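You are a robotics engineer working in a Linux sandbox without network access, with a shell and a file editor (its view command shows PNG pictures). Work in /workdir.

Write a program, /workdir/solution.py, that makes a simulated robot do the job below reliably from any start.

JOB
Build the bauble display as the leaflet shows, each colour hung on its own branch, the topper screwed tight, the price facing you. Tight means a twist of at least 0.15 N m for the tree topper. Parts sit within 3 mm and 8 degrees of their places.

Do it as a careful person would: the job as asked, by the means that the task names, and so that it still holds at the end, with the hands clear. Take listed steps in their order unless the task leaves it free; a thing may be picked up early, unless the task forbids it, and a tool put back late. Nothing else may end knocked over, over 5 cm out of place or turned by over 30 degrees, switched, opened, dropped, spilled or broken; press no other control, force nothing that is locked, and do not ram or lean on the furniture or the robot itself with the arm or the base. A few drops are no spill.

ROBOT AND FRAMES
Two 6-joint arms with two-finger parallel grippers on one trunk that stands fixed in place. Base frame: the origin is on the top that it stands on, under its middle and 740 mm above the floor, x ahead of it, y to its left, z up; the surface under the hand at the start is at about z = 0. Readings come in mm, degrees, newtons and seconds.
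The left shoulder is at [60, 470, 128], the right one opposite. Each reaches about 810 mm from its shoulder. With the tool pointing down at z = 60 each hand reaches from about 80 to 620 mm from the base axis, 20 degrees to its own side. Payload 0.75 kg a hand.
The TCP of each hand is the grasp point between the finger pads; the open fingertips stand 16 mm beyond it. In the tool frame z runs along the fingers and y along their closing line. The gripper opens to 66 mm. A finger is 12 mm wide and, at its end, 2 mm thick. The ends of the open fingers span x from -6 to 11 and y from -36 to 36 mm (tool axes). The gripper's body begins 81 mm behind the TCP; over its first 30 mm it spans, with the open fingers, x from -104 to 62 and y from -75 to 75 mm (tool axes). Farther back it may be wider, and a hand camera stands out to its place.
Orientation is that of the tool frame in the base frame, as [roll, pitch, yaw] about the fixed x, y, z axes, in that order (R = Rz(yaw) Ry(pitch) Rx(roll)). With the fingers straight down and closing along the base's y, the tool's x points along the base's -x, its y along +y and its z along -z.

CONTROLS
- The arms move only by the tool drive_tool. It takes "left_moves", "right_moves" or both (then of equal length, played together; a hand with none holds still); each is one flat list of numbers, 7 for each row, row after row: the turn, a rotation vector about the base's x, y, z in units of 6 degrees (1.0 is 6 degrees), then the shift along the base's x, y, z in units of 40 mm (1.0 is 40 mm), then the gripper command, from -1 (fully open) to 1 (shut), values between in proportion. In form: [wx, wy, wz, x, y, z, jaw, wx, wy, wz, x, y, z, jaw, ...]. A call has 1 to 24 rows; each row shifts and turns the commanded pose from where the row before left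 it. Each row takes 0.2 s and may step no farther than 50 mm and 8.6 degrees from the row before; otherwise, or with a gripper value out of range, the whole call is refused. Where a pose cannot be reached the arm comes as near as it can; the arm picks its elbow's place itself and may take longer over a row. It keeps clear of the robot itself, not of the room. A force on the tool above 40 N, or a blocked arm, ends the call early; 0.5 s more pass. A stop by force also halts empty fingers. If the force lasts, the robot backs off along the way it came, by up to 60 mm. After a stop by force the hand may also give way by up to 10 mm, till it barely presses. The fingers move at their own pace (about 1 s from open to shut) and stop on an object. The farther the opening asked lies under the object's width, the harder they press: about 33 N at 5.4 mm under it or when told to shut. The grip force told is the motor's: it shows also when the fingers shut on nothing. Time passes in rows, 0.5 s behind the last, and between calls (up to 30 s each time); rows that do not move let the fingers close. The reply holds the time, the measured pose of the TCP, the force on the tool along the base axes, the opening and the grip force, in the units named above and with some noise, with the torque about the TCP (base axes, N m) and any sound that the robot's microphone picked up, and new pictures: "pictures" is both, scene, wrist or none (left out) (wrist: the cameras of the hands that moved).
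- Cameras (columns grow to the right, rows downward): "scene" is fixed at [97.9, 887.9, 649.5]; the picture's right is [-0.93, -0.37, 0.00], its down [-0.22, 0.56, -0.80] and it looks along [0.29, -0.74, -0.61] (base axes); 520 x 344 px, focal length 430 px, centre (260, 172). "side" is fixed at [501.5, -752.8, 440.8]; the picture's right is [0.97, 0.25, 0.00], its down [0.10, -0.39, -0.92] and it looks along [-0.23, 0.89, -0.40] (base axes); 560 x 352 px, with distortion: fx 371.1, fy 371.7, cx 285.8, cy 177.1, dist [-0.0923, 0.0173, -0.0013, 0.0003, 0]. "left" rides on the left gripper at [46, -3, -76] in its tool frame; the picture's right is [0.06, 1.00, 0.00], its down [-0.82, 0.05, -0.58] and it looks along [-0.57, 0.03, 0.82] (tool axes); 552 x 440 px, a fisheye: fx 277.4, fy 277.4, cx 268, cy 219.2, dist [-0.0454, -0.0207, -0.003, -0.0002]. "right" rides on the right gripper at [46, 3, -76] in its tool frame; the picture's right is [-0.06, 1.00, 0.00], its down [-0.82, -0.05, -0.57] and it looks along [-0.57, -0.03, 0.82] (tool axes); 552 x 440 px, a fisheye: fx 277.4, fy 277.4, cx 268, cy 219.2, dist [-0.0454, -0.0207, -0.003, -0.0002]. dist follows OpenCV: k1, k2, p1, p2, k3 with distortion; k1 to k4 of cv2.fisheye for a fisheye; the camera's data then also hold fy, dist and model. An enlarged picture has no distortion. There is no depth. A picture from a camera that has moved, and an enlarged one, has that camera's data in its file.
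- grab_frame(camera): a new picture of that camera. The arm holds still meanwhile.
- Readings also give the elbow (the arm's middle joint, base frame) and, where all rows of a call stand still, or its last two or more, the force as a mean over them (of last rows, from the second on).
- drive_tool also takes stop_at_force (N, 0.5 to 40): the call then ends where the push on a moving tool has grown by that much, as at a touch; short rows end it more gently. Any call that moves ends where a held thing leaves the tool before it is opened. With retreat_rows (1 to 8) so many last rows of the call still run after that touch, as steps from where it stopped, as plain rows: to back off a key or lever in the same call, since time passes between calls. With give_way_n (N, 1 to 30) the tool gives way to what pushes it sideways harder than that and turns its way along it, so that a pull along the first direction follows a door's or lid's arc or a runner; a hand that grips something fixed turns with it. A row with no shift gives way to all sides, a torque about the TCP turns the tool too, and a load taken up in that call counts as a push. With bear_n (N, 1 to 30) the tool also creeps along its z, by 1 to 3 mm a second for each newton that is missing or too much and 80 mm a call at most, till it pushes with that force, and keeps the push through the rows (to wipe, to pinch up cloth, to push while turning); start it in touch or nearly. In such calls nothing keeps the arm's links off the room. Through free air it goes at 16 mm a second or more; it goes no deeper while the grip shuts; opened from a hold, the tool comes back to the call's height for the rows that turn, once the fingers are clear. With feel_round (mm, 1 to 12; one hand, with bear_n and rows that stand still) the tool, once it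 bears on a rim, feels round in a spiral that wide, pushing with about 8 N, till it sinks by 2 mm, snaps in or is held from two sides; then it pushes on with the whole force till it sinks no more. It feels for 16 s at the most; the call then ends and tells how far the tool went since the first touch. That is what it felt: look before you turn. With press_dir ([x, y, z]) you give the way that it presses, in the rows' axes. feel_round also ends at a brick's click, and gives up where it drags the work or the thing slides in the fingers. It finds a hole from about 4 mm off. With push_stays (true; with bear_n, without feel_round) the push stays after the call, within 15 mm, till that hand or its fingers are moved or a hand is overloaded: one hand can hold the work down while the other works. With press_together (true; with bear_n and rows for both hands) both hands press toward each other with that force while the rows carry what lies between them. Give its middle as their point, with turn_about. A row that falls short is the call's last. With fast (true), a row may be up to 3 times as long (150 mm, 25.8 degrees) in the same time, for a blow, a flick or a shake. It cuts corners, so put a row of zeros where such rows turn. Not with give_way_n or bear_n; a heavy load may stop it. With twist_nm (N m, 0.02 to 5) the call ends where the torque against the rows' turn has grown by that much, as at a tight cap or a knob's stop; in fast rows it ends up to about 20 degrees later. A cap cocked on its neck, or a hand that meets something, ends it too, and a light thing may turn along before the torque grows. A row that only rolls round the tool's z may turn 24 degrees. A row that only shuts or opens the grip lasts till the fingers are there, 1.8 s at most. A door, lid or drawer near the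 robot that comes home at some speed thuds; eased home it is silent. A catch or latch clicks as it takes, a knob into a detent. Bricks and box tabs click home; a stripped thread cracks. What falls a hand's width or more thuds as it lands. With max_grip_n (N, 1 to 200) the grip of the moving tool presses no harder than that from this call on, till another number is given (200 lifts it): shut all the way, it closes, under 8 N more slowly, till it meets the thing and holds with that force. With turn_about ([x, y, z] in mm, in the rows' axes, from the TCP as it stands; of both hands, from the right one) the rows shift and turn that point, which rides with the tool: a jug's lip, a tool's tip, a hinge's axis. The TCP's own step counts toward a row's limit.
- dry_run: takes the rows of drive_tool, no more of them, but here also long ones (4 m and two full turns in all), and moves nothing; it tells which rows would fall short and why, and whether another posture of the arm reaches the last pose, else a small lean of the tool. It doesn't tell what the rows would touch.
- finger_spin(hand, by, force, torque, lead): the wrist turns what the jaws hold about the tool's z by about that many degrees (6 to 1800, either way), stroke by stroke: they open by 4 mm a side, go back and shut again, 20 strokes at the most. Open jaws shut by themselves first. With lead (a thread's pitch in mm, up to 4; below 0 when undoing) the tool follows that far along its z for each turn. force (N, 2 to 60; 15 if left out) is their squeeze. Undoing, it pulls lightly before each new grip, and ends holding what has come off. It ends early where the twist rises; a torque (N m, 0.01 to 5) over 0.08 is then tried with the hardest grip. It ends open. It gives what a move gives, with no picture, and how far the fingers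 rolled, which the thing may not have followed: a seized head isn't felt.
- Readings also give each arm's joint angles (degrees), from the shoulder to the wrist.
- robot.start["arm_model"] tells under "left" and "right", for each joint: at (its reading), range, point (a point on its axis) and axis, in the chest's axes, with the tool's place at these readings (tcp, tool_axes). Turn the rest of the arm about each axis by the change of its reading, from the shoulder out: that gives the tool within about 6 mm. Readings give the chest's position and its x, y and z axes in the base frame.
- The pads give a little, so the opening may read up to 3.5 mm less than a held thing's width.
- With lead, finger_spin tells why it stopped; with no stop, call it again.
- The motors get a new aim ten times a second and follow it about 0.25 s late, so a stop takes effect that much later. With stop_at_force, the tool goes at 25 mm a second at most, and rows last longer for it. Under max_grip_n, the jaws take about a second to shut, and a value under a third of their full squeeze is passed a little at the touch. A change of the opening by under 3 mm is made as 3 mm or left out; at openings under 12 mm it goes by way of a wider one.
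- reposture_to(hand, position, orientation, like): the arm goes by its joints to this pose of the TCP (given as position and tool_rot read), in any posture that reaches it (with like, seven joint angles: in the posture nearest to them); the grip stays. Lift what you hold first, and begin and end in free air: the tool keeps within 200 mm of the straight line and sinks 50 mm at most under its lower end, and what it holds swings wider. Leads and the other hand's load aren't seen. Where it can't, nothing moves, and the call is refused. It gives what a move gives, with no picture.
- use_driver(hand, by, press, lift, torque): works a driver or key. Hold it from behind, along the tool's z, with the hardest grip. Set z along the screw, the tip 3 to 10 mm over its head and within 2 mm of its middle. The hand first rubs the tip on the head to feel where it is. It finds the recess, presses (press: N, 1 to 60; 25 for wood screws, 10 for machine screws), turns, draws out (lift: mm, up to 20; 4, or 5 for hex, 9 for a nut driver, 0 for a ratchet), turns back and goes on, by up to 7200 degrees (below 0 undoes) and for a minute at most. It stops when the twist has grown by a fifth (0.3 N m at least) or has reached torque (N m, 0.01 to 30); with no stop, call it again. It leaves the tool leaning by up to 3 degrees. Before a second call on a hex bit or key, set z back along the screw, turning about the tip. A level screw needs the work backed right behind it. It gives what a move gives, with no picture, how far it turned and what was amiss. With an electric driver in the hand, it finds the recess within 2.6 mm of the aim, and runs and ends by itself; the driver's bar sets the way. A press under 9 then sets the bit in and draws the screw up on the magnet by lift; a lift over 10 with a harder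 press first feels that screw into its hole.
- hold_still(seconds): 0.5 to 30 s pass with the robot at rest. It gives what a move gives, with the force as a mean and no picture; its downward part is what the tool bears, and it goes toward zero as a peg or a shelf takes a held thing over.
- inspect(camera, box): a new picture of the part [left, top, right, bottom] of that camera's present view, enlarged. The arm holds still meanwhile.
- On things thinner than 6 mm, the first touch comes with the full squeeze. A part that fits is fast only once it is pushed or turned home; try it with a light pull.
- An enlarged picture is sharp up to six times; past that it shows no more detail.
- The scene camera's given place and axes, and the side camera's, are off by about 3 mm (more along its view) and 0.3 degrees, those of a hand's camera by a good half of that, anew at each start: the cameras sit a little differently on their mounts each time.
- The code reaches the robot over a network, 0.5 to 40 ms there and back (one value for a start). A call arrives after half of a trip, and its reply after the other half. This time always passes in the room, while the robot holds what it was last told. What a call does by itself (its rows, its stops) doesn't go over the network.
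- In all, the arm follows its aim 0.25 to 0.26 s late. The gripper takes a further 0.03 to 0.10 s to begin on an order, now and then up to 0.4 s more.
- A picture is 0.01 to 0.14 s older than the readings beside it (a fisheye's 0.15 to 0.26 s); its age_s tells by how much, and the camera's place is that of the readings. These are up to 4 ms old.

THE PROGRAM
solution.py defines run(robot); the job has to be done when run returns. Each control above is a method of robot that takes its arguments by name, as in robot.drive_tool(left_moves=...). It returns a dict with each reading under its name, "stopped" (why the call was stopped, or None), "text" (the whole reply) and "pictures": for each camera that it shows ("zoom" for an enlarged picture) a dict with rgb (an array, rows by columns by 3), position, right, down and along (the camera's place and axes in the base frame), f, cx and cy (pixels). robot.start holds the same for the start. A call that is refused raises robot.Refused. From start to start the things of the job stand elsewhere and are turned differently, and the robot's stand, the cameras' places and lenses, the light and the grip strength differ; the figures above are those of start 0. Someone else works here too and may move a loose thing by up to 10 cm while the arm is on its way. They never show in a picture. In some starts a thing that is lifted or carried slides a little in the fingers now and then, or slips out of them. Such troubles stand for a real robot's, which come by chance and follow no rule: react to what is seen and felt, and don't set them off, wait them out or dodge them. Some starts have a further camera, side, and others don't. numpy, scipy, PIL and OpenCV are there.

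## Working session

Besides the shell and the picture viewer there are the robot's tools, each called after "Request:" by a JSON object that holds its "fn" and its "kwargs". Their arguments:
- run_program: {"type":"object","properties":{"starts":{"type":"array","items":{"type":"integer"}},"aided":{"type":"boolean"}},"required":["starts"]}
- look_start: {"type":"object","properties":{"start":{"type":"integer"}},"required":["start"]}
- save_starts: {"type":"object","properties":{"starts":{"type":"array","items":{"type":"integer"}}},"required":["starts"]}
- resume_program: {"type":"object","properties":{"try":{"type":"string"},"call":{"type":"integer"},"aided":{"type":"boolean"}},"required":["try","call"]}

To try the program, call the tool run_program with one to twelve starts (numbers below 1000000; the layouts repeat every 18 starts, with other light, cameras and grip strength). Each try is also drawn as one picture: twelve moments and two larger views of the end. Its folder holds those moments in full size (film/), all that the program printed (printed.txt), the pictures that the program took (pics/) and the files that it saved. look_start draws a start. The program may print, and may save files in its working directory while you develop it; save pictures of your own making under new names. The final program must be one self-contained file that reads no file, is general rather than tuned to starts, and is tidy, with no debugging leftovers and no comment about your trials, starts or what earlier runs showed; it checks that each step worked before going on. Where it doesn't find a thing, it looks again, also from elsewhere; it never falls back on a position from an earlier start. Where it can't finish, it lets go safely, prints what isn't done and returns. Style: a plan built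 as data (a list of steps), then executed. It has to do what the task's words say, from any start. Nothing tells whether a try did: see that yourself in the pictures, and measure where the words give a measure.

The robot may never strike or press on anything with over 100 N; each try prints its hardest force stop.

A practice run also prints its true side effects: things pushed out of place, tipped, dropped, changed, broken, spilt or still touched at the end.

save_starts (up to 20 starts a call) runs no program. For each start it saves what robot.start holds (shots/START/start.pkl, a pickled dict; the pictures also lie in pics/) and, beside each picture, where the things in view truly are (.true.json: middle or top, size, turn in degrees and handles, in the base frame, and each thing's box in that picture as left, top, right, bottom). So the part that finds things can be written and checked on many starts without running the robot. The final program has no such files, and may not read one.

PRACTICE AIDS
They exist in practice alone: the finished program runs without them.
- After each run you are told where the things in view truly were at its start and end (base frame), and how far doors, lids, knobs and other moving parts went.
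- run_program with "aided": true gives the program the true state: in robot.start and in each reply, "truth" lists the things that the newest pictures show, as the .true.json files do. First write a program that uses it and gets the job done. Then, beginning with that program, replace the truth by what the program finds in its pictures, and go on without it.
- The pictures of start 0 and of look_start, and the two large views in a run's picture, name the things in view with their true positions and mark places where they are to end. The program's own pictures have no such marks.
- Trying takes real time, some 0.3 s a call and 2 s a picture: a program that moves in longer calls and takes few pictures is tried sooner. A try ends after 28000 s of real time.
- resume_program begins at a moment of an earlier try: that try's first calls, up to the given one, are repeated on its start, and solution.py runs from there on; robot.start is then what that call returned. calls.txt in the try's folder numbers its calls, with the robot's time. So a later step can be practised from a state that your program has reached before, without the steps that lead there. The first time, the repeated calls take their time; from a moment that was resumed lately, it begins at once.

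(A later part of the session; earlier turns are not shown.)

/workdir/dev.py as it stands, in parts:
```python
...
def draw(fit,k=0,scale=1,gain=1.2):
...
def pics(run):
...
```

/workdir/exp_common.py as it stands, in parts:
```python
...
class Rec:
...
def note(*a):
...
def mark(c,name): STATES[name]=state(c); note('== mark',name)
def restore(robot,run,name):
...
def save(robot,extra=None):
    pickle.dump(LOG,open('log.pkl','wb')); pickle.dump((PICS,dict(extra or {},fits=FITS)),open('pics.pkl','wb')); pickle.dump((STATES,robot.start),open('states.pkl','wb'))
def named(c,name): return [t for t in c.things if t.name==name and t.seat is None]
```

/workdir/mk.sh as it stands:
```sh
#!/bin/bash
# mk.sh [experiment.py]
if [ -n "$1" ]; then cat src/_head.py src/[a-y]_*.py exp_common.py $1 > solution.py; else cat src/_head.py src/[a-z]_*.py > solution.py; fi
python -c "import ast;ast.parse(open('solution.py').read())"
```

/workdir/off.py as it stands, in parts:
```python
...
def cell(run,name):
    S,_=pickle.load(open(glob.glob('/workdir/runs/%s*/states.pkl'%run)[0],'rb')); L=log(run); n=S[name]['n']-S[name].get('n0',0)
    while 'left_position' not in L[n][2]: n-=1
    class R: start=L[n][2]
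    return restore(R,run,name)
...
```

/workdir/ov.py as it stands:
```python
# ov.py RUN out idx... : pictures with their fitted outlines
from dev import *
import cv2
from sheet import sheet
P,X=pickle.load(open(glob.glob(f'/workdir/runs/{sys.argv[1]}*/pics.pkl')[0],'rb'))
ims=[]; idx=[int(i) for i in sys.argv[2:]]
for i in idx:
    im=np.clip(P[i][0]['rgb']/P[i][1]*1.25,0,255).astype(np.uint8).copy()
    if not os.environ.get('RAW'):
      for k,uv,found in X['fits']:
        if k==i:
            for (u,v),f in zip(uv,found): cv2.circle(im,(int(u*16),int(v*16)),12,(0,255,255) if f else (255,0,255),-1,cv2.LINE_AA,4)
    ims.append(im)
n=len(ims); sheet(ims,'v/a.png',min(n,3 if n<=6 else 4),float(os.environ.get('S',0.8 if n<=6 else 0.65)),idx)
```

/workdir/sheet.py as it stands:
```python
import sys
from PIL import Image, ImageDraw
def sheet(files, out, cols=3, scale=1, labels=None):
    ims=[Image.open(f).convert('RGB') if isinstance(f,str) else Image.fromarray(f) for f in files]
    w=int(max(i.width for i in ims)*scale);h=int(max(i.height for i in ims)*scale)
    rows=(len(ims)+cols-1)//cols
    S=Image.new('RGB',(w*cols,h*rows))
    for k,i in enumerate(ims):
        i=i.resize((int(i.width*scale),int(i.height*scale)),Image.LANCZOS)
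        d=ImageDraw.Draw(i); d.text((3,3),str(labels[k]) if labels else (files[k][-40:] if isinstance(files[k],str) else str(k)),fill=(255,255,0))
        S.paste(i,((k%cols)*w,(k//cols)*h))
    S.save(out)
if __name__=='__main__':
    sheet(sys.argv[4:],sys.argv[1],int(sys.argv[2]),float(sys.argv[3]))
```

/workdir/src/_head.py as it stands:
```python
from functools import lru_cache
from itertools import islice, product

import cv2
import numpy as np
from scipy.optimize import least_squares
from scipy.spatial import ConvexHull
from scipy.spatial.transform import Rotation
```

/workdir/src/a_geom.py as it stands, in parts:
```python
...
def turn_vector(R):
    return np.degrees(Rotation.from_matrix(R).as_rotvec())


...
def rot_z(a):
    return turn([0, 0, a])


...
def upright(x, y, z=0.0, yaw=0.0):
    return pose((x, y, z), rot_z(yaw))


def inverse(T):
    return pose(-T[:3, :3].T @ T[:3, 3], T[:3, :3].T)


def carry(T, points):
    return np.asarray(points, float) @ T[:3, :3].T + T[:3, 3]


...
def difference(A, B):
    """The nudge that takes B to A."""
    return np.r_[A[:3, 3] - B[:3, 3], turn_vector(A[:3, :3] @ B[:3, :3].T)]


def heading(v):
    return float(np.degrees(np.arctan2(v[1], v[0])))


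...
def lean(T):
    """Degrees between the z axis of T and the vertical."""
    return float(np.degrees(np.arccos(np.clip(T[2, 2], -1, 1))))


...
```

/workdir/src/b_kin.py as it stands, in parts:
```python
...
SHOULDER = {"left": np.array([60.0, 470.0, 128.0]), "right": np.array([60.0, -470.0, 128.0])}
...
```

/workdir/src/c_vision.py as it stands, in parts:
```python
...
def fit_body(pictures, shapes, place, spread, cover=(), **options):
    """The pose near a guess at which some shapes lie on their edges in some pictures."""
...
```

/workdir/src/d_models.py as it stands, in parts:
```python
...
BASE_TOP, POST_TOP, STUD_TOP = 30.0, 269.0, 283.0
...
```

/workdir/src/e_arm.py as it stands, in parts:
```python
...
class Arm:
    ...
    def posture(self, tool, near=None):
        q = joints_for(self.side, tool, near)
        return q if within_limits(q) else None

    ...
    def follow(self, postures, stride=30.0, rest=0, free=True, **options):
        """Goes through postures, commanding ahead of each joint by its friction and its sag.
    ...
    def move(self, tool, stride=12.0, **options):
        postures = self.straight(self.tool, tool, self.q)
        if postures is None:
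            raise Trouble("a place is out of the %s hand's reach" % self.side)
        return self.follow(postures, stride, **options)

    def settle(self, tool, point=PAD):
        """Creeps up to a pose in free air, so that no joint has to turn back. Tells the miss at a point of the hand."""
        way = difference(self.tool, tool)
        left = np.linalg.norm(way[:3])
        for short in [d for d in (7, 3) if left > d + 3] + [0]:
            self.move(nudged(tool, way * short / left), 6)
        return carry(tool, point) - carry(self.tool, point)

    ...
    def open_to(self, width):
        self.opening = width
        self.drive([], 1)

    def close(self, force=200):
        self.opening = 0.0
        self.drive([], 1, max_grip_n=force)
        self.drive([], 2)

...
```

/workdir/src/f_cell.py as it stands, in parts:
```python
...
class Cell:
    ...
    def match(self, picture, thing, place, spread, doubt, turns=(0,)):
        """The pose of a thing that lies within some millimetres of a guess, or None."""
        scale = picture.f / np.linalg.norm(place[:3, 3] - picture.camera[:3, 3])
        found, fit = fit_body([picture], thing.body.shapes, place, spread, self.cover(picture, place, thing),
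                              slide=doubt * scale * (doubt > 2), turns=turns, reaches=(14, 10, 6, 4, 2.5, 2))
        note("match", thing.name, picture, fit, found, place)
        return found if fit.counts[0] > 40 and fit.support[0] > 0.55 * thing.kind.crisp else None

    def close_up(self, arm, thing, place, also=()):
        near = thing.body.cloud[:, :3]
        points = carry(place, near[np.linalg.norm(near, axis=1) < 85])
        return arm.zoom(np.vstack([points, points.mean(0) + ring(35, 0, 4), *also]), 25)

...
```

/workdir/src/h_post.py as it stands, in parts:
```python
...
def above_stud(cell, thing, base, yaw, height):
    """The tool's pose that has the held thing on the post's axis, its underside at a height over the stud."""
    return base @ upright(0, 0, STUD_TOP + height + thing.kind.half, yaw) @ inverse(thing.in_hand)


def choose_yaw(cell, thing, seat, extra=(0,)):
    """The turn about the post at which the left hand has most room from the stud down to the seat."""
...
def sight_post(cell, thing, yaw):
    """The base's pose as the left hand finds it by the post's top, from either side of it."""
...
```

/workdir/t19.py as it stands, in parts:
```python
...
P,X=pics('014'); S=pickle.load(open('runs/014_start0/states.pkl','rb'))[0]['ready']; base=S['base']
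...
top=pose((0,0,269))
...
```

Request:
{"fn": "run_program", "kwargs": {"starts": [0,9,13]}}

```text
start 0: the program ran to its end; ended at 324 s after 235 calls; force stops 0; side effects: none; picture: runs/023_start0/film.png
truly, at the start (base frame, mm): marble base middle [373.0, 154.0, 141.0], turned -82.0 degrees; long sleeve middle [444.0, -2.0, 38.0], turned -101.0 degrees; longest branch middle [346.0, -242.0, 7.0], turned 13.0 degrees; hooked bauble middle [256.0, 486.0, 47.0], turned -98.0 degrees; hooked bauble middle [307.0, 418.0, 47.0], turned -98.0 degrees; hooked bauble middle [299.0, 359.0, 47.0], turned -98.0 degrees; hooked bauble middle [434.0, 462.0, 47.0], turned -98.0 degrees; short sleeve middle [158.0, 228.0, 18.0], turned -79.0 degrees; long branch middle [376.0, -155.0, 7.0], turned -4.0 degrees; hooked bauble middle [240.0, 367.0, 47.0], turned -98.0 degrees; hooked bauble middle [375.0, 470.0, 47.0], turned -98.0 degrees; short sleeve middle [355.0, 278.0, 18.0], turned -93.0 degrees; short branch middle [357.0, -102.0, 7.0], turned -1.0 degrees; hooked bauble middle [315.0, 478.0, 47.0], turned -98.0 degrees; hooked bauble middle [359.0, 351.0, 47.0], turned -98.0 degrees; short sleeve middle [401.0, 270.0, 18.0], turned -54.0 degrees
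truly, at the end (base frame, mm): marble base middle [372.0, 153.0, 141.0], turned -81.0 degrees; long sleeve middle [372.0, 153.0, 68.0], turned -96.0 degrees; longest branch middle [372.0, 153.0, 112.0], turned 98.0 degrees; hooked bauble middle [255.0, 486.0, 47.0], turned -98.0 degrees; hooked bauble middle [307.0, 419.0, 47.0], turned -98.0 degrees; hooked bauble middle [299.0, 359.0, 47.0], turned -98.0 degrees; hooked bauble middle [434.0, 462.0, 47.0], turned -98.0 degrees; short sleeve middle [158.0, 228.0, 18.0], turned -79.0 degrees; long branch middle [376.0, -155.0, 7.0], turned -4.0 degrees; hooked bauble middle [239.0, 367.0, 47.0], turned -98.0 degrees; hooked bauble middle [374.0, 470.0, 47.0], turned -98.0 degrees; short sleeve middle [365.0, 302.0, 11.0], turned 110.0 degrees; short branch middle [357.0, -102.0, 7.0], turned -1.0 degrees; hooked bauble middle [315.0, 478.0, 47.0], turned -98.0 degrees; hooked bauble middle [358.0, 351.0, 47.0], turned -98.0 degrees; short sleeve middle [403.0, 270.0, 18.0], turned -56.0 degrees
Traceback (most recent call last):
  File "solution.py", line 1665, in run
    slide_on(c,named(c,n)[0],upright(0,0,z,yaw)); mark(c,'p%d'%k)
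    ~~~~~~~~^^^^^^^^^^^^^^^^^^^^^^^^^^^^^^^^^^^^
  File "solution.py", line 1512, in slide_on
    fetch(cell, thing)
    ~~~~~^^^^^^^^^^^^^
  File "solution.py", line 1447, in fetch
    raise Trouble("there is no room to take the " + thing.name)
<run_path>.Trouble: there is no room to take the short sleeve

start 9: the program ran to its end; ended at 626 s after 459 calls; force stops 0; side effects: dtree topper is still touched; picture: runs/023_start9/film.png
truly, at the start (base frame, mm): marble base middle [356.0, 136.0, 141.0], turned -94.0 degrees; long sleeve middle [446.0, -6.0, 38.0], turned -89.0 degrees; longest branch middle [407.0, -261.0, 7.0], turned 5.0 degrees; hooked bauble middle [278.0, 467.0, 47.0], turned -94.0 degrees; hooked bauble middle [333.0, 403.0, 47.0], turned -94.0 degrees; hooked bauble middle [328.0, 343.0, 47.0], turned -94.0 degrees; hooked bauble middle [457.0, 453.0, 47.0], turned -94.0 degrees; short sleeve middle [194.0, 213.0, 18.0], turned -110.0 degrees; long branch middle [315.0, -177.0, 7.0], turned -10.0 degrees; hooked bauble middle [269.0, 348.0, 47.0], turned -94.0 degrees; hooked bauble middle [398.0, 458.0, 47.0], turned -94.0 degrees; short sleeve middle [192.0, 168.0, 18.0], turned -110.0 degrees; short branch middle [360.0, -91.0, 7.0], turned 1.0 degrees; hooked bauble middle [338.0, 463.0, 47.0], turned -94.0 degrees; hooked bauble middle [388.0, 338.0, 47.0], turned -94.0 degrees; short sleeve middle [287.0, 267.0, 18.0], turned -86.0 degrees
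truly, at the end (base frame, mm): marble base middle [356.0, 135.0, 141.0], turned -94.0 degrees; long sleeve middle [357.0, 135.0, 67.0], turned -169.0 degrees; longest branch middle [357.0, 135.0, 112.0], turned 86.0 degrees; hooked bauble middle [278.0, 467.0, 47.0], turned -94.0 degrees; hooked bauble middle [333.0, 403.0, 47.0], turned -94.0 degrees; hooked bauble middle [328.0, 343.0, 47.0], turned -94.0 degrees; hooked bauble middle [457.0, 453.0, 47.0], turned -94.0 degrees; short sleeve middle [356.0, 135.0, 236.0], turned 174.0 degrees; long branch middle [357.0, 135.0, 162.0], turned 176.0 degrees; hooked bauble middle [268.0, 348.0, 47.0], turned -94.0 degrees; hooked bauble middle [397.0, 458.0, 47.0], turned -94.0 degrees; short sleeve middle [357.0, 135.0, 187.0], turned 166.0 degrees; short branch middle [357.0, 136.0, 211.0], turned -94.0 degrees; hooked bauble middle [337.0, 463.0, 47.0], turned -94.0 degrees; hooked bauble middle [388.0, 338.0, 47.0], turned -94.0 degrees; short sleeve middle [357.0, 135.0, 137.0], turned -165.0 degrees

start 13: the program ran to its end; ended at 82 s after 65 calls; force stops 0; side effects: none; picture: runs/023_start13/film.png
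truly, at the start (base frame, mm): marble base middle [406.0, 141.0, 141.0], turned -72.0 degrees; long sleeve middle [428.0, 24.0, 38.0], turned -89.0 degrees; longest branch middle [305.0, -213.0, 7.0], turned 5.0 degrees; hooked bauble middle [309.0, 472.0, 47.0], turned -94.0 degrees; hooked bauble middle [365.0, 409.0, 47.0], turned -94.0 degrees; hooked bauble middle [362.0, 349.0, 47.0], turned -94.0 degrees; hooked bauble middle [489.0, 461.0, 47.0], turned -94.0 degrees; short sleeve middle [176.0, 220.0, 18.0], turned -85.0 degrees; long branch middle [381.0, -150.0, 7.0], turned 3.0 degrees; hooked bauble middle [302.0, 352.0, 47.0], turned -94.0 degrees; hooked bauble middle [429.0, 465.0, 47.0], turned -94.0 degrees; short sleeve middle [286.0, 179.0, 18.0], turned -94.0 degrees; short branch middle [343.0, -100.0, 7.0], turned -1.0 degrees; hooked bauble middle [369.0, 469.0, 47.0], turned -94.0 degrees; hooked bauble middle [422.0, 345.0, 47.0], turned -94.0 degrees; short sleeve middle [344.0, 279.0, 18.0], turned -126.0 degrees
truly, at the end (base frame, mm): marble base middle [406.0, 141.0, 141.0], turned -72.0 degrees; long sleeve middle [428.0, 24.0, 38.0], turned -89.0 degrees; longest branch middle [305.0, -213.0, 7.0], turned 5.0 degrees; hooked bauble middle [309.0, 472.0, 47.0], turned -94.0 degrees; hooked bauble middle [365.0, 409.0, 47.0], turned -94.0 degrees; hooked bauble middle [362.0, 349.0, 47.0], turned -94.0 degrees; hooked bauble middle [489.0, 461.0, 47.0], turned -94.0 degrees; short sleeve middle [176.0, 220.0, 18.0], turned -85.0 degrees; long branch middle [381.0, -150.0, 7.0], turned 3.0 degrees; hooked bauble middle [302.0, 352.0, 47.0], turned -94.0 degrees; hooked bauble middle [429.0, 465.0, 47.0], turned -94.0 degrees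; short sleeve middle [286.0, 179.0, 18.0], turned -94.0 degrees; short branch middle [343.0, -100.0, 7.0], turned -1.0 degrees; hooked bauble middle [369.0, 469.0, 47.0], turned -94.0 degrees; hooked bauble middle [422.0, 345.0, 47.0], turned -94.0 degrees; short sleeve middle [344.0, 279.0, 18.0], turned -126.0 degrees
Traceback (most recent call last):
  File "solution.py", line 1663, in run
    slot_in(c,named(c,'price tag')[0],upright(0,-48,22)); mark(c,'tag')
    ~~~~~~~^^^^^^^^^^^^^^^^^^^^^^^^^^^^^^^^^^^^^^^^^^^^^
  File "solution.py", line 1587, in slot_in
    fetch(cell, thing, onward)
    ~~~~~^^^^^^^^^^^^^^^^^^^^^
  File "solution.py", line 1447, in fetch
    raise Trouble("there is no room to take the " + thing.name)
<run_path>.Trouble: there is no room to take the price tag
```

```bash
cd /workdir; grep -v "match\|  tab" runs/023_start9/notes.txt | cut -c1-150; echo; tail -22 runs/023_start0/notes.txt | cut -c1-150; cat runs/023_start13/notes.txt
```

```text
66 == mark ready
78 take price tag [0.7 -1.3 0.9] 2.7
91 post pic26,27 sup 0.99/146,0.98/191 [-0.1 0.7 0.4 0.2 -0.1 0.2]
91 == mark slot
108 tag [0.6 1.2 0.1 -0.4 0.2 -0.1]
108 == mark tag
121 take long sleeve [-0.4 -0.1 0.0] 20.9
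132 post pic32,33 sup 0.51/75,0.58/74 [-1.2 -0.8 1.0 0.0 0.1 0.0]
135 stud [-0.4 0.2 -0.2] [0.3 -0.6 -9.6] [13.7 -6.5 8.3]
136 down -25.0 0 [-0.1 -0.4 1.7 -0.3 0.1 -0.0] [14.1 -7.8 7.1] None
137 down -62.8 0 [-0.5 0.1 6.9 -0.7 -0.7 -0.1] [10.2 -5.3 6.6] None
138 down -62.8 2 [0.3 -0.4 -0.2 0.1 0.1 0.0] [10.3 -4.9 2.6] None
139 down -100.7 0 [0.8 -0.7 1.1 -0.2 0.1 0.3] [1.1 0.5 6.5] None
140 down -138.5 0 [1.3 -0.7 1.9 -0.2 0.2 0.2] [-0.6 3.2 8.0] None
141 down -176.3 0 [1.2 -1.0 1.3 -0.3 0.3 0.1] [1.4 -0.6 6.0] None
142 down -214.2 0 [1.4 -2.3 1.7 -0.4 0.2 -0.2] [1.4 0.9 6.9] None
143 down -252.0 0 [1.8 -2.5 1.8 -0.8 0.1 0.5] [3.6 1.2 5.6] None
147 == mark p0
159 take longest branch [0.5 0.2 -0.0] 5.3
162 dry r longest branch [170.0 -110.0] 60
183 take longest branch [0.1 0.5 0.8] 23.2
194 post pic42,43 sup 0.62/156,0.71/83 [-0.6 0.5 2.4 0.1 0.2 -0.0]
197 stud [-0.1 0.6 -0.8] [0.9 0.7 -10.5] [13.4 -7.5 5.3]
198 down -25.0 0 [0.2 -0.7 1.4 -0.4 -0.3 0.2] [11.3 -6.9 6.4] None
199 down -63.0 0 [0.4 -0.5 -0.3 -0.3 -0.1 0.1] [1.7 -0.5 6.2] None
200 down -101.0 0 [0.7 -0.5 0.0 -0.3 -0.0 0.2] [0.9 -0.7 6.3] None
201 down -139.0 0 [0.6 -0.7 -0.2 -0.4 0.2 0.2] [1.3 -0.8 6.5] None
202 down -177.0 0 [1.1 -0.7 -0.2 -0.1 -0.0 0.2] [3.2 2.5 6.2] None
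206 == mark p1
219 take short sleeve [-0.1 0.4 -0.3] 20.5
230 post pic48,49 sup 0.50/121,0.91/125 [-0.9 0.1 1.1 0.1 0.1 0.1]
233 stud [-0.4 -0.0 -0.7] [0.3 -0.7 -10.0] [11.7 -7.9 6.5]
234 down -25.0 0 [0.4 0.2 1.2 -0.4 -0.0 0.2] [0.2 -0.7 7.1] None
235 down -59.5 0 [0.4 -1.4 1.8 -0.5 -0.2 0.2] [2.9 -0.7 6.9] None
236 down -94.0 0 [1.1 -1.0 0.2 -0.3 -0.3 0.4] [-2.1 0.8 4.0] None
237 down -128.5 0 [1.3 -0.5 2.7 -0.5 -0.2 0.6] [2.7 -0.7 6.8] None
238 down -163.0 0 [1.5 -1.2 1.2 -0.5 -0.3 0.3] [1.2 -0.1 5.5] None
242 == mark p2
254 take long branch [-0.4 -0.5 -0.5] 23.2
257 dry r long branch [260.0 -200.0] -60
278 take long branch [-0.8 1.2 -1.0] 23.2
288 post pic58,59 sup 0.59/160,0.84/76 [-0.7 -0.8 0.4 -0.1 0.0 -0.0]
291 stud [-0.3 0.8 0.4] [0.1 -0.3 -11.0] [5.3 -14.7 5.9]
292 down -25.0 0 [-0.2 -0.4 9.2 -0.2 -1.3 -0.7] [-2.0 -6.3 18.1] None
293 down -25.0 2 [-0.3 0.4 0.2 -0.0 -0.0 0.0] [-3.0 11.9 -7.0] None
294 down -59.0 0 [-0.4 0.3 4.9 -0.3 -0.2 0.1] [0.8 -9.7 5.7] None
295 down -59.0 2 [-0.4 0.4 0.2 0.3 -0.1 -0.0] [-3.5 12.7 -4.4] None
296 down -93.0 0 [0.1 0.5 0.7 0.1 -0.1 0.2] [-4.3 -1.1 9.1] None
297 down -127.0 0 [0.3 0.7 2.2 -0.1 -0.1 0.3] [-4.8 2.0 10.6] None
301 == mark p3
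314 take short sleeve [0.3 0.4 -0.0] 20.5
327 post pic64,65 sup 0.64/123,0.90/134 [-0.5 -0.8 0.4 0.1 0.1 -0.0]
330 stud [0.4 -0.6 1.0] [0.6 -1.2 -9.0] [9.7 -7.3 5.9]
331 down -25.0 0 [0.6 0.5 2.0 -0.5 -0.0 0.4] [0.2 -1.0 6.9] None
332 down -54.3 0 [0.5 -0.1 2.1 -0.5 -0.0 0.3] [1.9 0.2 6.9] None
333 down -83.7 0 [1.0 -0.3 0.9 -0.3 -0.1 0.5] [2.2 0.2 5.8] None
334 down -113.0 0 [2.0 0.0 -0.2 -0.3 -0.2 0.3] [-2.0 -0.5 4.2] None
338 == mark p4
352 take short branch [-0.5 -0.3 -0.3] 23.2
363 post pic70,71 sup 0.54/120,0.79/67 [-0.7 -0.4 1.4 0.1 0.1 -0.0]
366 stud [-0.2 0.2 1.6] [0.5 -0.2 -10.7] [13.0 -6.4 6.1]
367 down -25.0 0 [-0.1 0.2 4.1 -0.8 -0.2 0.2] [13.0 -8.7 6.6] None
368 down -25.0 2 [0.0 0.1 0.6 -0.4 -0.1 -0.1] [14.5 -7.4 4.5] None
369 down -51.0 0 [0.6 -0.1 -0.5 -0.2 0.4 0.4] [0.7 -0.4 6.4] None
370 down -77.0 0 [0.7 0.1 -0.5 -0.2 0.1 0.3] [1.1 0.5 7.0] None
374 == mark p5
388 take short sleeve [-0.6 -0.2 0.6] 20.1
399 post pic76,77 sup 0.80/98,0.77/98 [-0.9 -0.4 0.9 0.0 0.0 0.0]
402 stud [1.1 0.4 0.2] [0.2 0.2 -10.5] [0.3 -1.0 6.9]
403 down -25.0 0 [1.3 -0.0 1.8 -0.0 0.0 0.4] [1.7 -0.9 7.8] None
404 down -63.0 0 [1.5 -0.1 0.7 0.1 0.0 0.2] [0.2 -0.2 6.3] None
408 == mark p6
421 take shortest branch [-0.1 0.2 -0.5] 23.2
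432 post pic82,83 sup 0.74/70,0.63/62 [-0.8 -1.1 0.8 -0.0 0.0 -0.0]
436 stud [-1.0 -0.1 -0.5] [-0.5 0.8 -10.6] [5.4 -13.9 6.0]
437 down -25.0 0 [0.9 0.0 7.9 0.3 -1.3 -0.5] [-2.5 -4.7 17.1] None
438 down -25.0 2 [-0.1 0.6 2.2 -0.3 -0.5 -0.2] [0.5 5.4 -1.3] None
439 down -27.0 0 [-0.1 0.5 -0.7 0.1 -0.1 -0.0] [3.6 -14.7 4.9] None
443 == mark p7
456 take topper [-0.5 -0.3 1.5] 30.8
459 == mark topper

168 match longest branch pic38 sup 0.86/196 [0.3 0.2 -0.3 -0.0 0.1 0.3]
178 match longest branch pic39 sup 0.79/439 [-4.5 2.6 -0.5 0.4 -0.4 -0.1]
181 match longest branch pic40 sup 0.81/442 [-0.1 0.0 0.1 -0.0 -0.1 0.0]
186 take longest branch [-0.9 0.4 -0.8] 23.5
189 match longest branch pic41 sup 0.51/386 [0.0 0.1 0.1 -0.1 0.1 0.1]
194 match longest branch pic42 sup 0.65/395 [-0.0 -0.0 -0.4 -0.0 0.2 0.1]
197 match longest branch pic43 sup 0.67/393 [-0.0 0.0 0.0 -0.0 0.2 0.1]
197 post pic42,43 sup 0.53/143,0.87/83 [-0.7 -0.2 1.1 -0.0 0.2 0.0]
200 stud [-0.2 -0.8 1.1] [0.5 -0.3 -8.0] [13.7 -4.5 7.4]
201 down -25.0 0 [0.1 -0.5 -0.6 -0.2 -0.3 -0.3] [3.8 -0.1 6.5] None
202 down -63.0 0 [0.1 -0.6 0.7 -0.2 -0.2 -0.1] [3.3 1.7 7.2] None
203 down -101.0 0 [0.0 -0.3 0.4 -0.2 -0.1 -0.3] [4.4 -0.5 7.1] None
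204 down -139.0 0 [0.5 -0.5 1.1 -0.3 -0.1 -0.3] [3.1 0.5 7.4] None
205 down -177.0 0 [0.6 -0.5 2.1 -0.3 0.0 0.0] [1.6 2.9 8.8] None
209 match longest branch pic44 sup 0.73/313 [0.5 -0.4 -0.6 0.1 -0.0 0.1]
209 == mark p1
215 match short sleeve pic45 sup 0.60/258 [1.0 0.9 0.3 -0.0 0.1 0.5]
218 match short sleeve pic46 sup 0.55/264 [-0.1 0.1 0.2 -0.4 -0.7 0.1]
223 take short sleeve [-0.1 -0.4 1.2] 20.1
226 match short sleeve pic47 sup 0.44/121 [0.0 -0.2 0.5 -0.2 1.6 0.1]
226 match short sleeve pic47 sup 0.44/121 [0.0 -0.2 0.5 -0.2 1.6 0.1]
230 match short sleeve pic48 sup 0.30/236 [12.7 -9.3 7.5 0.3 0.0 2.4]
65 == mark ready
```

View /workdir/runs/023_start9/film.png

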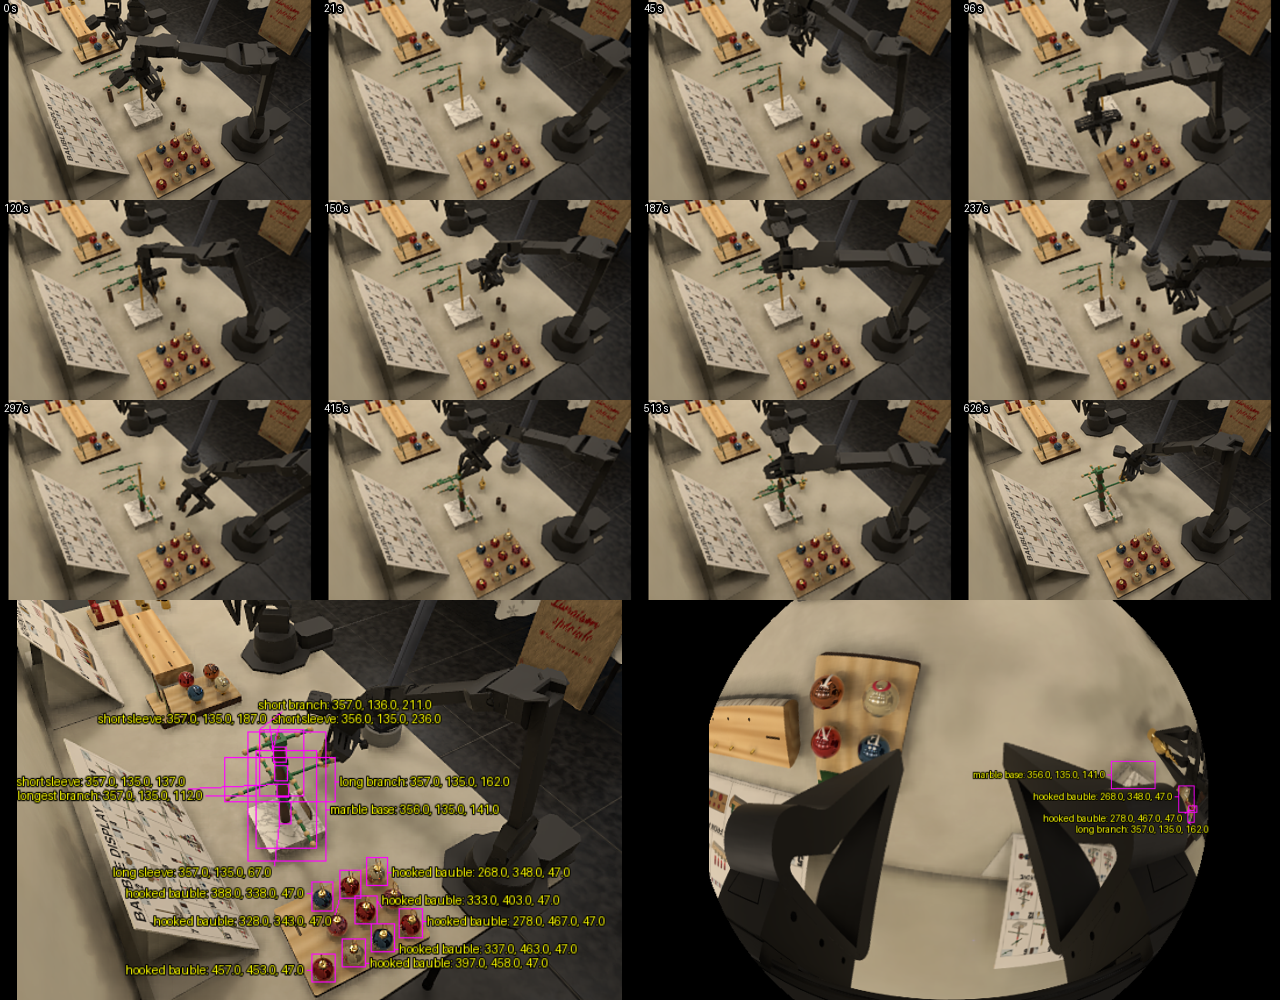

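```bash
cd /workdir && S=0.7 python ov.py 023_start0 45 46 47
```

```text
(no output)
```

View /workdir/v/a.png

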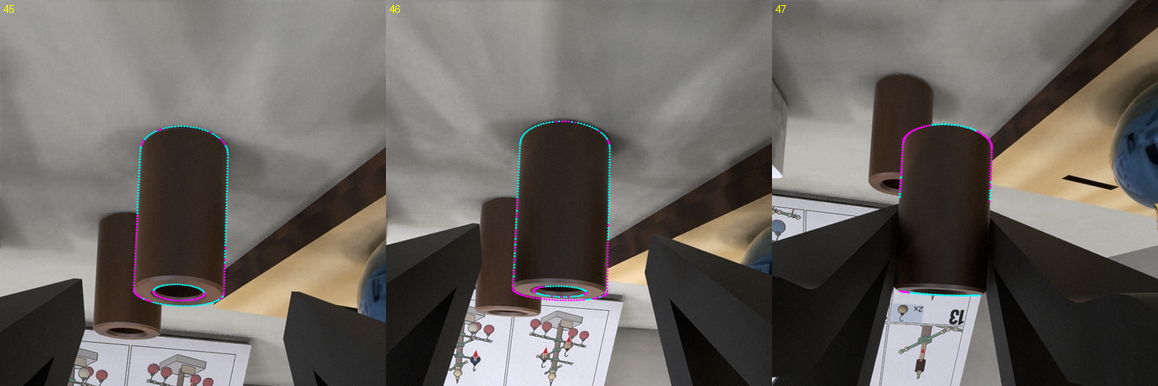

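```bash
cd /workdir && cat > e9.py <<'EOF'
def run(robot):
    robot=Rec(robot)
    try:
        c=restore(robot,'023_start9','topper'); a=c.left; t=a.held; seat=upright(0,0,269)
        yaw=choose_yaw(c,t,seat,(0,-45,-90)); note('yaw',yaw,heading((c.base@upright(0,0,0,yaw)@inverse(t.in_hand))[:3,2]),heading(c.base[:3,3]-SHOULDER['left']))
        base=sight_post(c,t,yaw); mouth=carry(t.in_hand,(0,0,0))
        def tool(y,h): return above_stud(c,t,base,y,h)
        def where(s):
            now=inverse(base)@a.tool@t.in_hand
            note(s,now[:3,3]-[0,0,STUD_TOP],turn_vector(now[:3,:3]@rot_z(-heading(now[:,0])))[:2],heading(now[:,0]),c.reply['left_contact_force'],np.array(c.reply['left_ft_torque'])*10,a.width,c.reply['stopped'] or '',c.reply.get('sound') or ''); return now[2,3]-STUD_TOP
        a.move(tool(yaw,8),6); a.settle(tool(yaw,3),mouth); where('over')
        for h in (-3,-6,-9):
            a.move(tool(yaw,h),3,free=False,rest=1); z=where('down')
            if z>h+2: break
        mark(c,'on')
        def arc(y0,y1,h0,h1,**o):
            qs=[]; q=a.q
            for s in np.linspace(0,1,13)[1:]:
                q=a.posture(tool(y0+(y1-y0)*s,h0+(h1-h0)*s),q); qs.append(q)
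            return a.follow(qs,20,**o)
        for k in range(8):
            arc(yaw,yaw-90,z-1,z-1.5,free=False,twist_nm=0.25); z=where('turned')
            a.open_to(45)
            if k%2==1:
                p=c.close_up(a,t,base@upright(0,0,STUD_TOP+z)); f=c.match(p,t,base@upright(0,0,STUD_TOP+z),[2,2,4,2,2,.1],5)
                if f is not None: note('seen',(inverse(base)@f)[:3,3]-[0,0,STUD_TOP])
            arc(yaw-90,yaw,z,z); where('back')
            a.close(); where('shut')
        mark(c,'k8'); print(c.reply['text'])
    except Exception: print(traceback.format_exc()[-500:])
    finally: save(robot)
EOF
./mk.sh e9.py
```

```text
(no output)
```

Request:
{"fn": "resume_program", "kwargs": {"try": "023_start9", "call": 459}}

```text
start 9: the program ran to its end; ended at 764 s after 61 calls; force stops 0; side effects: dtree topper is still touched; picture: runs/024_start9/film.png
truly, at the start (base frame, mm): marble base middle [356.0, 136.0, 141.0], turned -94.0 degrees; long sleeve middle [446.0, -6.0, 38.0], turned -89.0 degrees; longest branch middle [407.0, -261.0, 7.0], turned 5.0 degrees; hooked bauble middle [278.0, 467.0, 47.0], turned -94.0 degrees; hooked bauble middle [333.0, 403.0, 47.0], turned -94.0 degrees; hooked bauble middle [328.0, 343.0, 47.0], turned -94.0 degrees; hooked bauble middle [457.0, 453.0, 47.0], turned -94.0 degrees; short sleeve middle [194.0, 213.0, 18.0], turned -110.0 degrees; long branch middle [315.0, -177.0, 7.0], turned -10.0 degrees; hooked bauble middle [269.0, 348.0, 47.0], turned -94.0 degrees; hooked bauble middle [398.0, 458.0, 47.0], turned -94.0 degrees; short sleeve middle [192.0, 168.0, 18.0], turned -110.0 degrees; short branch middle [360.0, -91.0, 7.0], turned 1.0 degrees; hooked bauble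 middle [338.0, 463.0, 47.0], turned -94.0 degrees; hooked bauble middle [388.0, 338.0, 47.0], turned -94.0 degrees; short sleeve middle [287.0, 267.0, 18.0], turned -86.0 degrees
truly, at the end (base frame, mm): marble base middle [357.0, 136.0, 141.0], turned -95.0 degrees; long sleeve middle [357.0, 136.0, 68.0], turned -169.0 degrees; longest branch middle [357.0, 135.0, 112.0], turned 85.0 degrees; hooked bauble middle [278.0, 467.0, 47.0], turned -94.0 degrees; hooked bauble middle [333.0, 403.0, 47.0], turned -94.0 degrees; hooked bauble middle [328.0, 343.0, 47.0], turned -94.0 degrees; hooked bauble middle [457.0, 453.0, 47.0], turned -94.0 degrees; short sleeve middle [357.0, 136.0, 237.0], turned 174.0 degrees; long branch middle [357.0, 135.0, 162.0], turned 175.0 degrees; hooked bauble middle [268.0, 348.0, 47.0], turned -94.0 degrees; hooked bauble middle [397.0, 458.0, 47.0], turned -94.0 degrees; short sleeve middle [357.0, 135.0, 187.0], turned 166.0 degrees; short branch middle [357.0, 136.0, 212.0], turned -95.0 degrees; hooked bauble middle [337.0, 463.0, 47.0], turned -94.0 degrees; hooked bauble middle [388.0, 338.0, 47.0], turned -94.0 degrees; short sleeve middle [357.0, 135.0, 137.0], turned -165.0 degrees
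clock: 764.5
left_position: [349.4, 124.8, 326.3]
left_tool_rot: [-175.8, 37.0, 178.9]
left_contact_force: [0.3, 2.7, 0.4]
left_mean force: [0.26, 2.7, 0.38]
left_ft_torque: [-0.05, 0.08, -0.13]
left_grip_width: 28.9
left_grip_force: 33.1
left_joint angles: [62.6, 3.2, 0.0, 75.0, -30.0, 79.7, 59.7]
left_elbow: [94.8, 402.0, 424.2]
right_position: [224.3, -284.8, 246.6]
right_tool_rot: [179.1, 6.6, -156.1]
right_contact_force: [1.3, 1.7, -4.7]
right_mean force: [1.38, 1.28, -5.07]
right_ft_torque: [0.25, -0.09, 0.08]
right_grip_width: 42.2
right_grip_force: 0.0
right_joint angles: [50.2, -25.2, 0.0, 111.3, -2.1, 87.6, 26.1]
right_elbow: [13.1, -527.0, 425.0]
left joints allow a turn about the tool's z of: [230.0, -110.0]
chest position: [0.1, -0.1, 127.8]
chest axes: [[1.0, 0.0, 0.0], [0.0, 1.0, 0.0], [0.0, 0.0, 1.0]]
```

```bash
cd /workdir && cat runs/024_start9/notes.txt | cut -c1-190; S=0.6 python ov.py 024_start9 2 3 4 5 6 7
```

```text
459 yaw 130.0 -2.9 -48.3
466 match topper pic2 sup 0.38/235 [0.1 -0.3 -0.0 -0.2 0.1 0.0]
469 match topper pic3 sup 0.43/240 [-0.4 -0.3 0.2 0.1 1.0 0.1]
469 post pic2,3 sup 1.00/26,1.00/26 [0.3 -1.0 -0.0 0.0 0.0 0.0]
471 over [0.3 0.5 2.6] [-0.1 0.0] 130.2 [8.4 -14.6 8.2] [2.9 3.0 1.4] 30.8  
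472 down [0.6 0.3 1.4] [0.8 -0.3] 129.9 [7.9 -15.3 9.0] [2.5 2.3 1.8] 30.8  
472 == mark on
473 turned [0.4 -0.2 1.0] [0.8 -0.1] 40.1 [-11.8 6.8 -8.9] [-1.5 -2.7 1.9] 30.8  
475 back [-0.5 1.2 1.5] [0.4 0.1] 129.8 [-5.3 13.3 -10.2] [-3.0 -0.6 -2.4] 44.5  
477 shut [0.2 0.6 2.4] [0.3 0.3] 129.9 [-0.8 0.8 2.4] [1.0 0.2 -0.5] 31.2  
478 turned [1.6 -1.3 2.4] [0.2 -0.6] 40.6 [-10.5 6.3 -0.9] [-0.4 0.9 2.4] 31.2  
481 match topper pic4 sup 0.32/297 [-1.0 -2.1 -10.8 0.7 0.1 0.0]
482 back [-0.1 -1.0 2.0] [0.0 0.0] 129.9 [-4.8 12.8 -10.4] [-3.0 -0.9 -2.4] 45.2  
484 shut [0.2 -0.8 2.2] [-0.1 -0.0] 130.7 [-6.1 13.8 -4.4] [-4.7 -1.8 -1.8] 31.2  
485 turned [0.1 -0.6 2.4] [0.1 -0.4] 40.7 [-12.6 8.3 -2.5] [0.6 0.6 2.7] 31.2  
487 back [0.1 -0.1 3.8] [0.1 -0.1] 130.1 [-5.7 12.7 -10.5] [-3.3 -0.7 -2.4] 45.2  
489 shut [0.1 -0.2 3.8] [-0.0 0.0] 130.4 [-2.0 6.1 0.7] [2.5 1.0 0.9] 30.8  
490 turned [0.4 -1.0 3.9] [0.4 -0.6] 40.4 [-11.9 6.5 -1.3] [-0.3 -1.3 2.3] 30.8  
493 match topper pic5 sup 0.10/313 [-0.9 0.2 -2.0 -0.2 -1.5 0.0]
494 back [-0.5 0.2 4.2] [-0.1 -0.3] 130.2 [-5.4 13.0 -11.1] [-3.2 -0.8 -2.5] 44.8  
496 shut [-0.1 0.3 4.5] [-0.2 -0.1] 130.3 [-6.0 13.7 -3.8] [-3.7 -1.5 -2.2] 30.4  
497 turned [0.8 -0.8 5.0] [0.7 -0.5] 40.3 [-12.1 6.1 -1.4] [-1.2 -1.2 2.5] 30.4  
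499 back [-0.1 -0.3 5.8] [0.2 -0.0] 129.9 [-4.8 13.4 -10.3] [-3.0 -0.8 -2.5] 45.2  
501 shut [0.1 -0.0 5.6] [0.1 0.2] 130.1 [-2.9 7.4 0.6] [0.3 -0.8 -0.6] 30.0  
502 turned [0.5 -0.4 5.8] [0.4 -0.2] 40.2 [-14.9 8.7 -2.4] [-0.6 -1.5 2.5] 30.0  
505 match topper pic6 sup 0.12/307 [-1.0 1.2 -4.3 -0.2 -1.0 0.0]
506 back [-0.1 0.4 4.9] [0.0 0.1] 130.1 [-5.3 13.3 -11.1] [-2.8 -0.8 -2.3] 44.8  
508 shut [0.0 -0.2 5.9] [-0.2 0.2] 130.2 [-2.1 3.7 -0.2] [3.1 1.7 1.6] 29.6  
509 turned [0.6 -0.8 6.4] [0.5 -0.2] 39.5 [-14.1 7.3 -3.7] [-1.7 -3.7 2.4] 29.6  
511 back [0.2 -0.3 6.5] [-0.1 -0.1] 130.0 [-5.1 13.4 -10.9] [-3.5 -1.0 -2.1] 44.5  
513 shut [0.2 -0.6 6.3] [-0.2 0.2] 130.2 [-6.2 13.9 -3.8] [-4.1 -0.6 -2.7] 29.3  
514 turned [-0.0 -0.6 6.9] [0.6 -0.4] 39.9 [-13.5 8.8 -2.5] [-0.6 -1.2 2.2] 29.3  
517 match topper pic7 sup 0.11/319 [-1.0 2.0 -5.4 -0.1 -1.0 -0.0]
518 back [-0.1 0.6 6.7] [-0.0 -0.2] 129.9 [-5.7 13.8 -10.5] [-3.1 -1.2 -2.3] 45.2  
520 shut [0.1 1.2 7.2] [-0.1 0.2] 130.3 [0.3 2.7 0.4] [-0.5 0.8 -1.3] 28.9  
520 == mark k8
```

View /workdir/v/a.png

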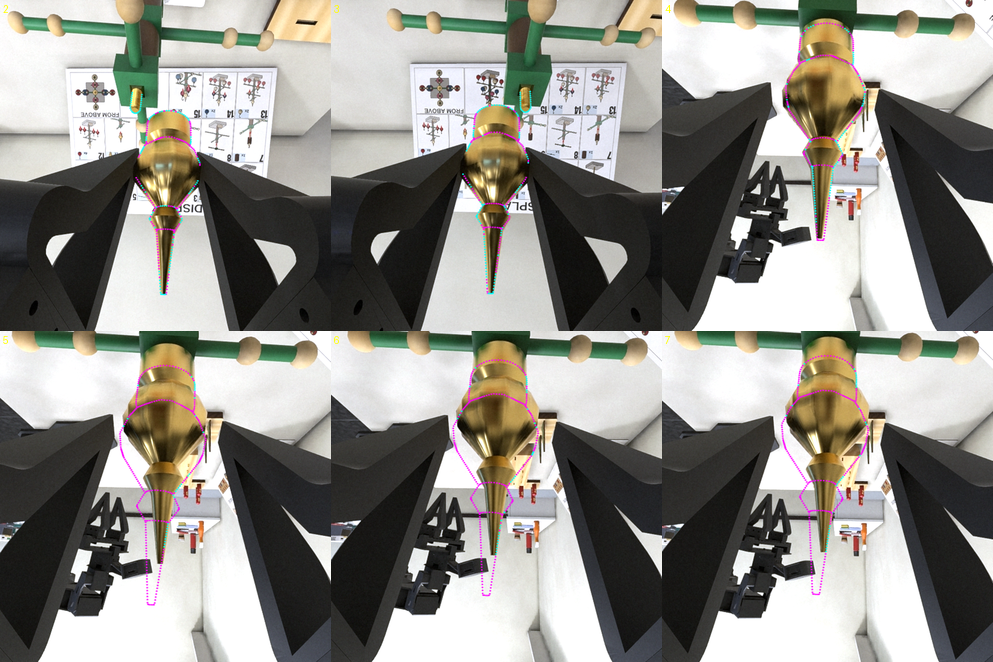

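```bash
cd /workdir && cat dev.py && RAW=1 S=1 python ov.py 024_start9 4 5 7
```

```text
import pickle,glob,os,sys
import numpy as np
np.set_printoptions(precision=2,suppress=True,linewidth=170)
def load(*names):
    g=sys._getframe(1).f_globals
    for n in ('_head',)+names: 
        f=glob.glob(f'/workdir/src/{n}*.py')[0]; exec(compile(open(f).read(),f,'exec'),g)
def log(run): return pickle.load(open(glob.glob(f'/workdir/runs/{run}*/log.pkl')[0],'rb'))
def draw(fit,k=0,scale=1,gain=1.2):
    import cv2
    pics=[]
    for o in fit.outlines:
        if not any(o.picture is p for p in pics): pics.append(o.picture)
    pic=pics[k]; im=cv2.resize(np.clip(pic.colour*gain,0,255).astype(np.uint8),None,fx=scale,fy=scale,interpolation=cv2.INTER_CUBIC)
    P=fit.places(fit.x); i=0
    for o,pl in zip(fit.outlines,P):
        n=len(o.uv)
        if o.picture is pic:
            for (u,v),f in zip(o.pixels(pl),fit.found[i:i+n]): cv2.circle(im,(int(((u+.5)*scale-.5)*16),int(((v+.5)*scale-.5)*16)),14,(0,255,255) if f else (255,0,255),-1,cv2.LINE_AA,4)
        i+=n
    return im
def campose(p):
    from scipy.spatial.transform import Rotation
    T=np.eye(4); T[:3,3]=p['position']; T[:3,:3]=Rotation.from_matrix(np.array([p['right'],p['down'],p['along']]).T).as_matrix(); return T
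def pics(run):
    import sys
    G=sys._getframe(1).f_globals
    P,X=pickle.load(open(glob.glob(f'/workdir/runs/{run}*/pics.pkl')[0],'rb'))
    class Lazy:
        def __init__(s): s.c={}; s.raw=P
        def __len__(s): return len(P)
        def __getitem__(s,i):
            if i not in s.c:
                d,t,c,cov,last=P[i]; w=last and last[2 if last[1]=='left' else 3]
                s.c[i]=G['Picture'](d,t,c,[(G['fingers'](round(w+1)).shapes,p,m) for p,m in cov[:1]])
            return s.c[i]
    return Lazy(),X
```

View /workdir/v/a.png

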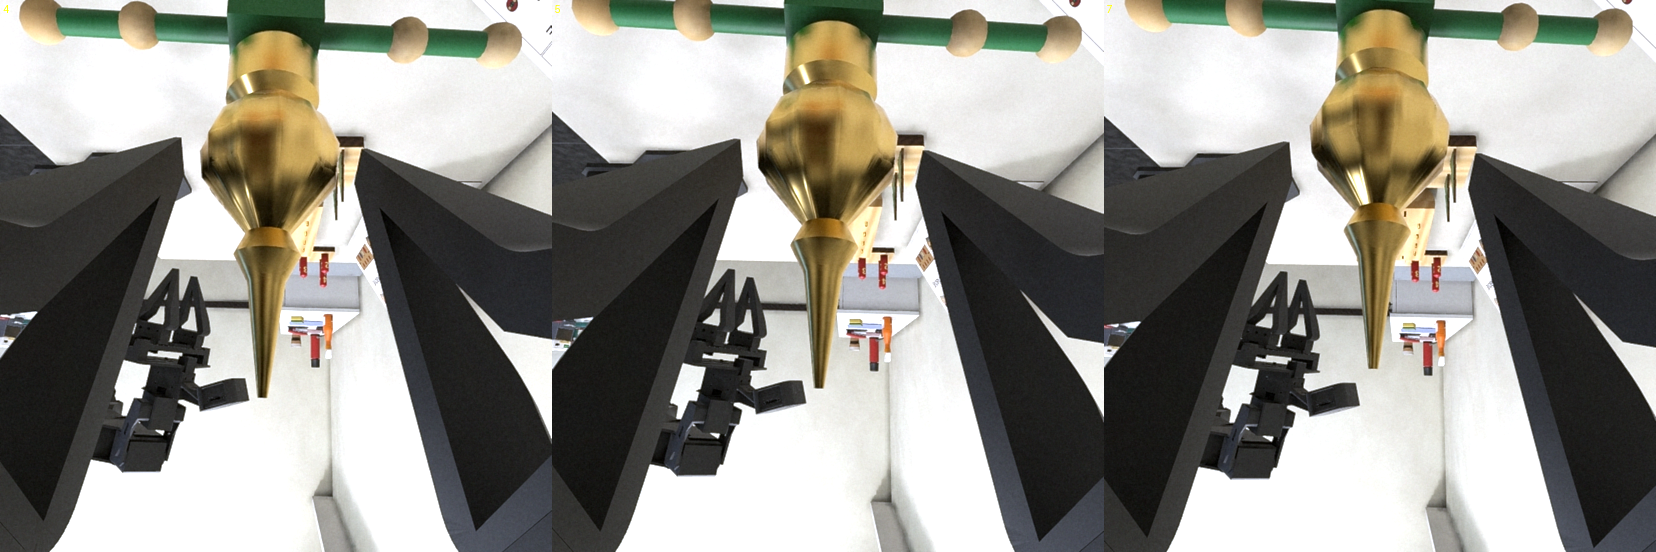

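```bash
cd /workdir && cat > t30.py <<'EOF'
from off import *
from sheet import sheet
c=cell('023_start9','topper'); P,X=pics('024_start9')
br=[t for t in c.things if t.name=='shortest branch'][0]; top=named(c,'topper')[0]
ims=[]
for i in (4,5,6,7):
    p=P[i]; g=c.base@upright(0,0,274)
    pl,f=fit_body([p],br.body.shapes,br.place,[3,3,3,.5,.5,1],[(top.body.shapes,g)],slide=10)
    g=pl@upright(0,0,12)
    tp,f2=fit_body([p],top.body.shapes,g,[.3,.3,5,1,1,.1],slide=15)
    print(i,difference(pl,br.place),f.support,'topper over hub top',carry(inverse(pl),tp[:3,3])-[0,0,7],lean(tp),f2.support)
    ims.append(draw(f2,scale=2)[:850,250:850])
sheet(ims[:3],'v/a.png',3,0.8,[4,5,6])
EOF
export OMP_NUM_THREADS=1 OPENBLAS_NUM_THREADS=1; python t30.py
```

```text
4 [-1.2 -0.9  0.8  0.2  0.1  0.2] [np.float64(0.8348214285714286)] topper over hub top [ 0.1 -0.2  4.4] 1.2046225224842821 [np.float64(0.2709030100334448)]
5 [-0.8 -0.8  0.5  0.1  0.1  0.1] [np.float64(0.8341708542713567)] topper over hub top [0.  0.  4.3] 0.9244679788875985 [np.float64(0.2757475083056478)]
6 [-0.7 -0.8  0.7  0.1  0.1  0.1] [np.float64(0.861878453038674)] topper over hub top [-0.  -0.2  3.4] 1.0266791365258474 [np.float64(0.2255892255892256)]
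7 [-0.6 -0.9  1.1  0.   0.1  0.1] [np.float64(0.8164556962025317)] topper over hub top [-0.  -0.1  2.4] 0.685465768534954 [np.float64(0.27424749163879597)]
```

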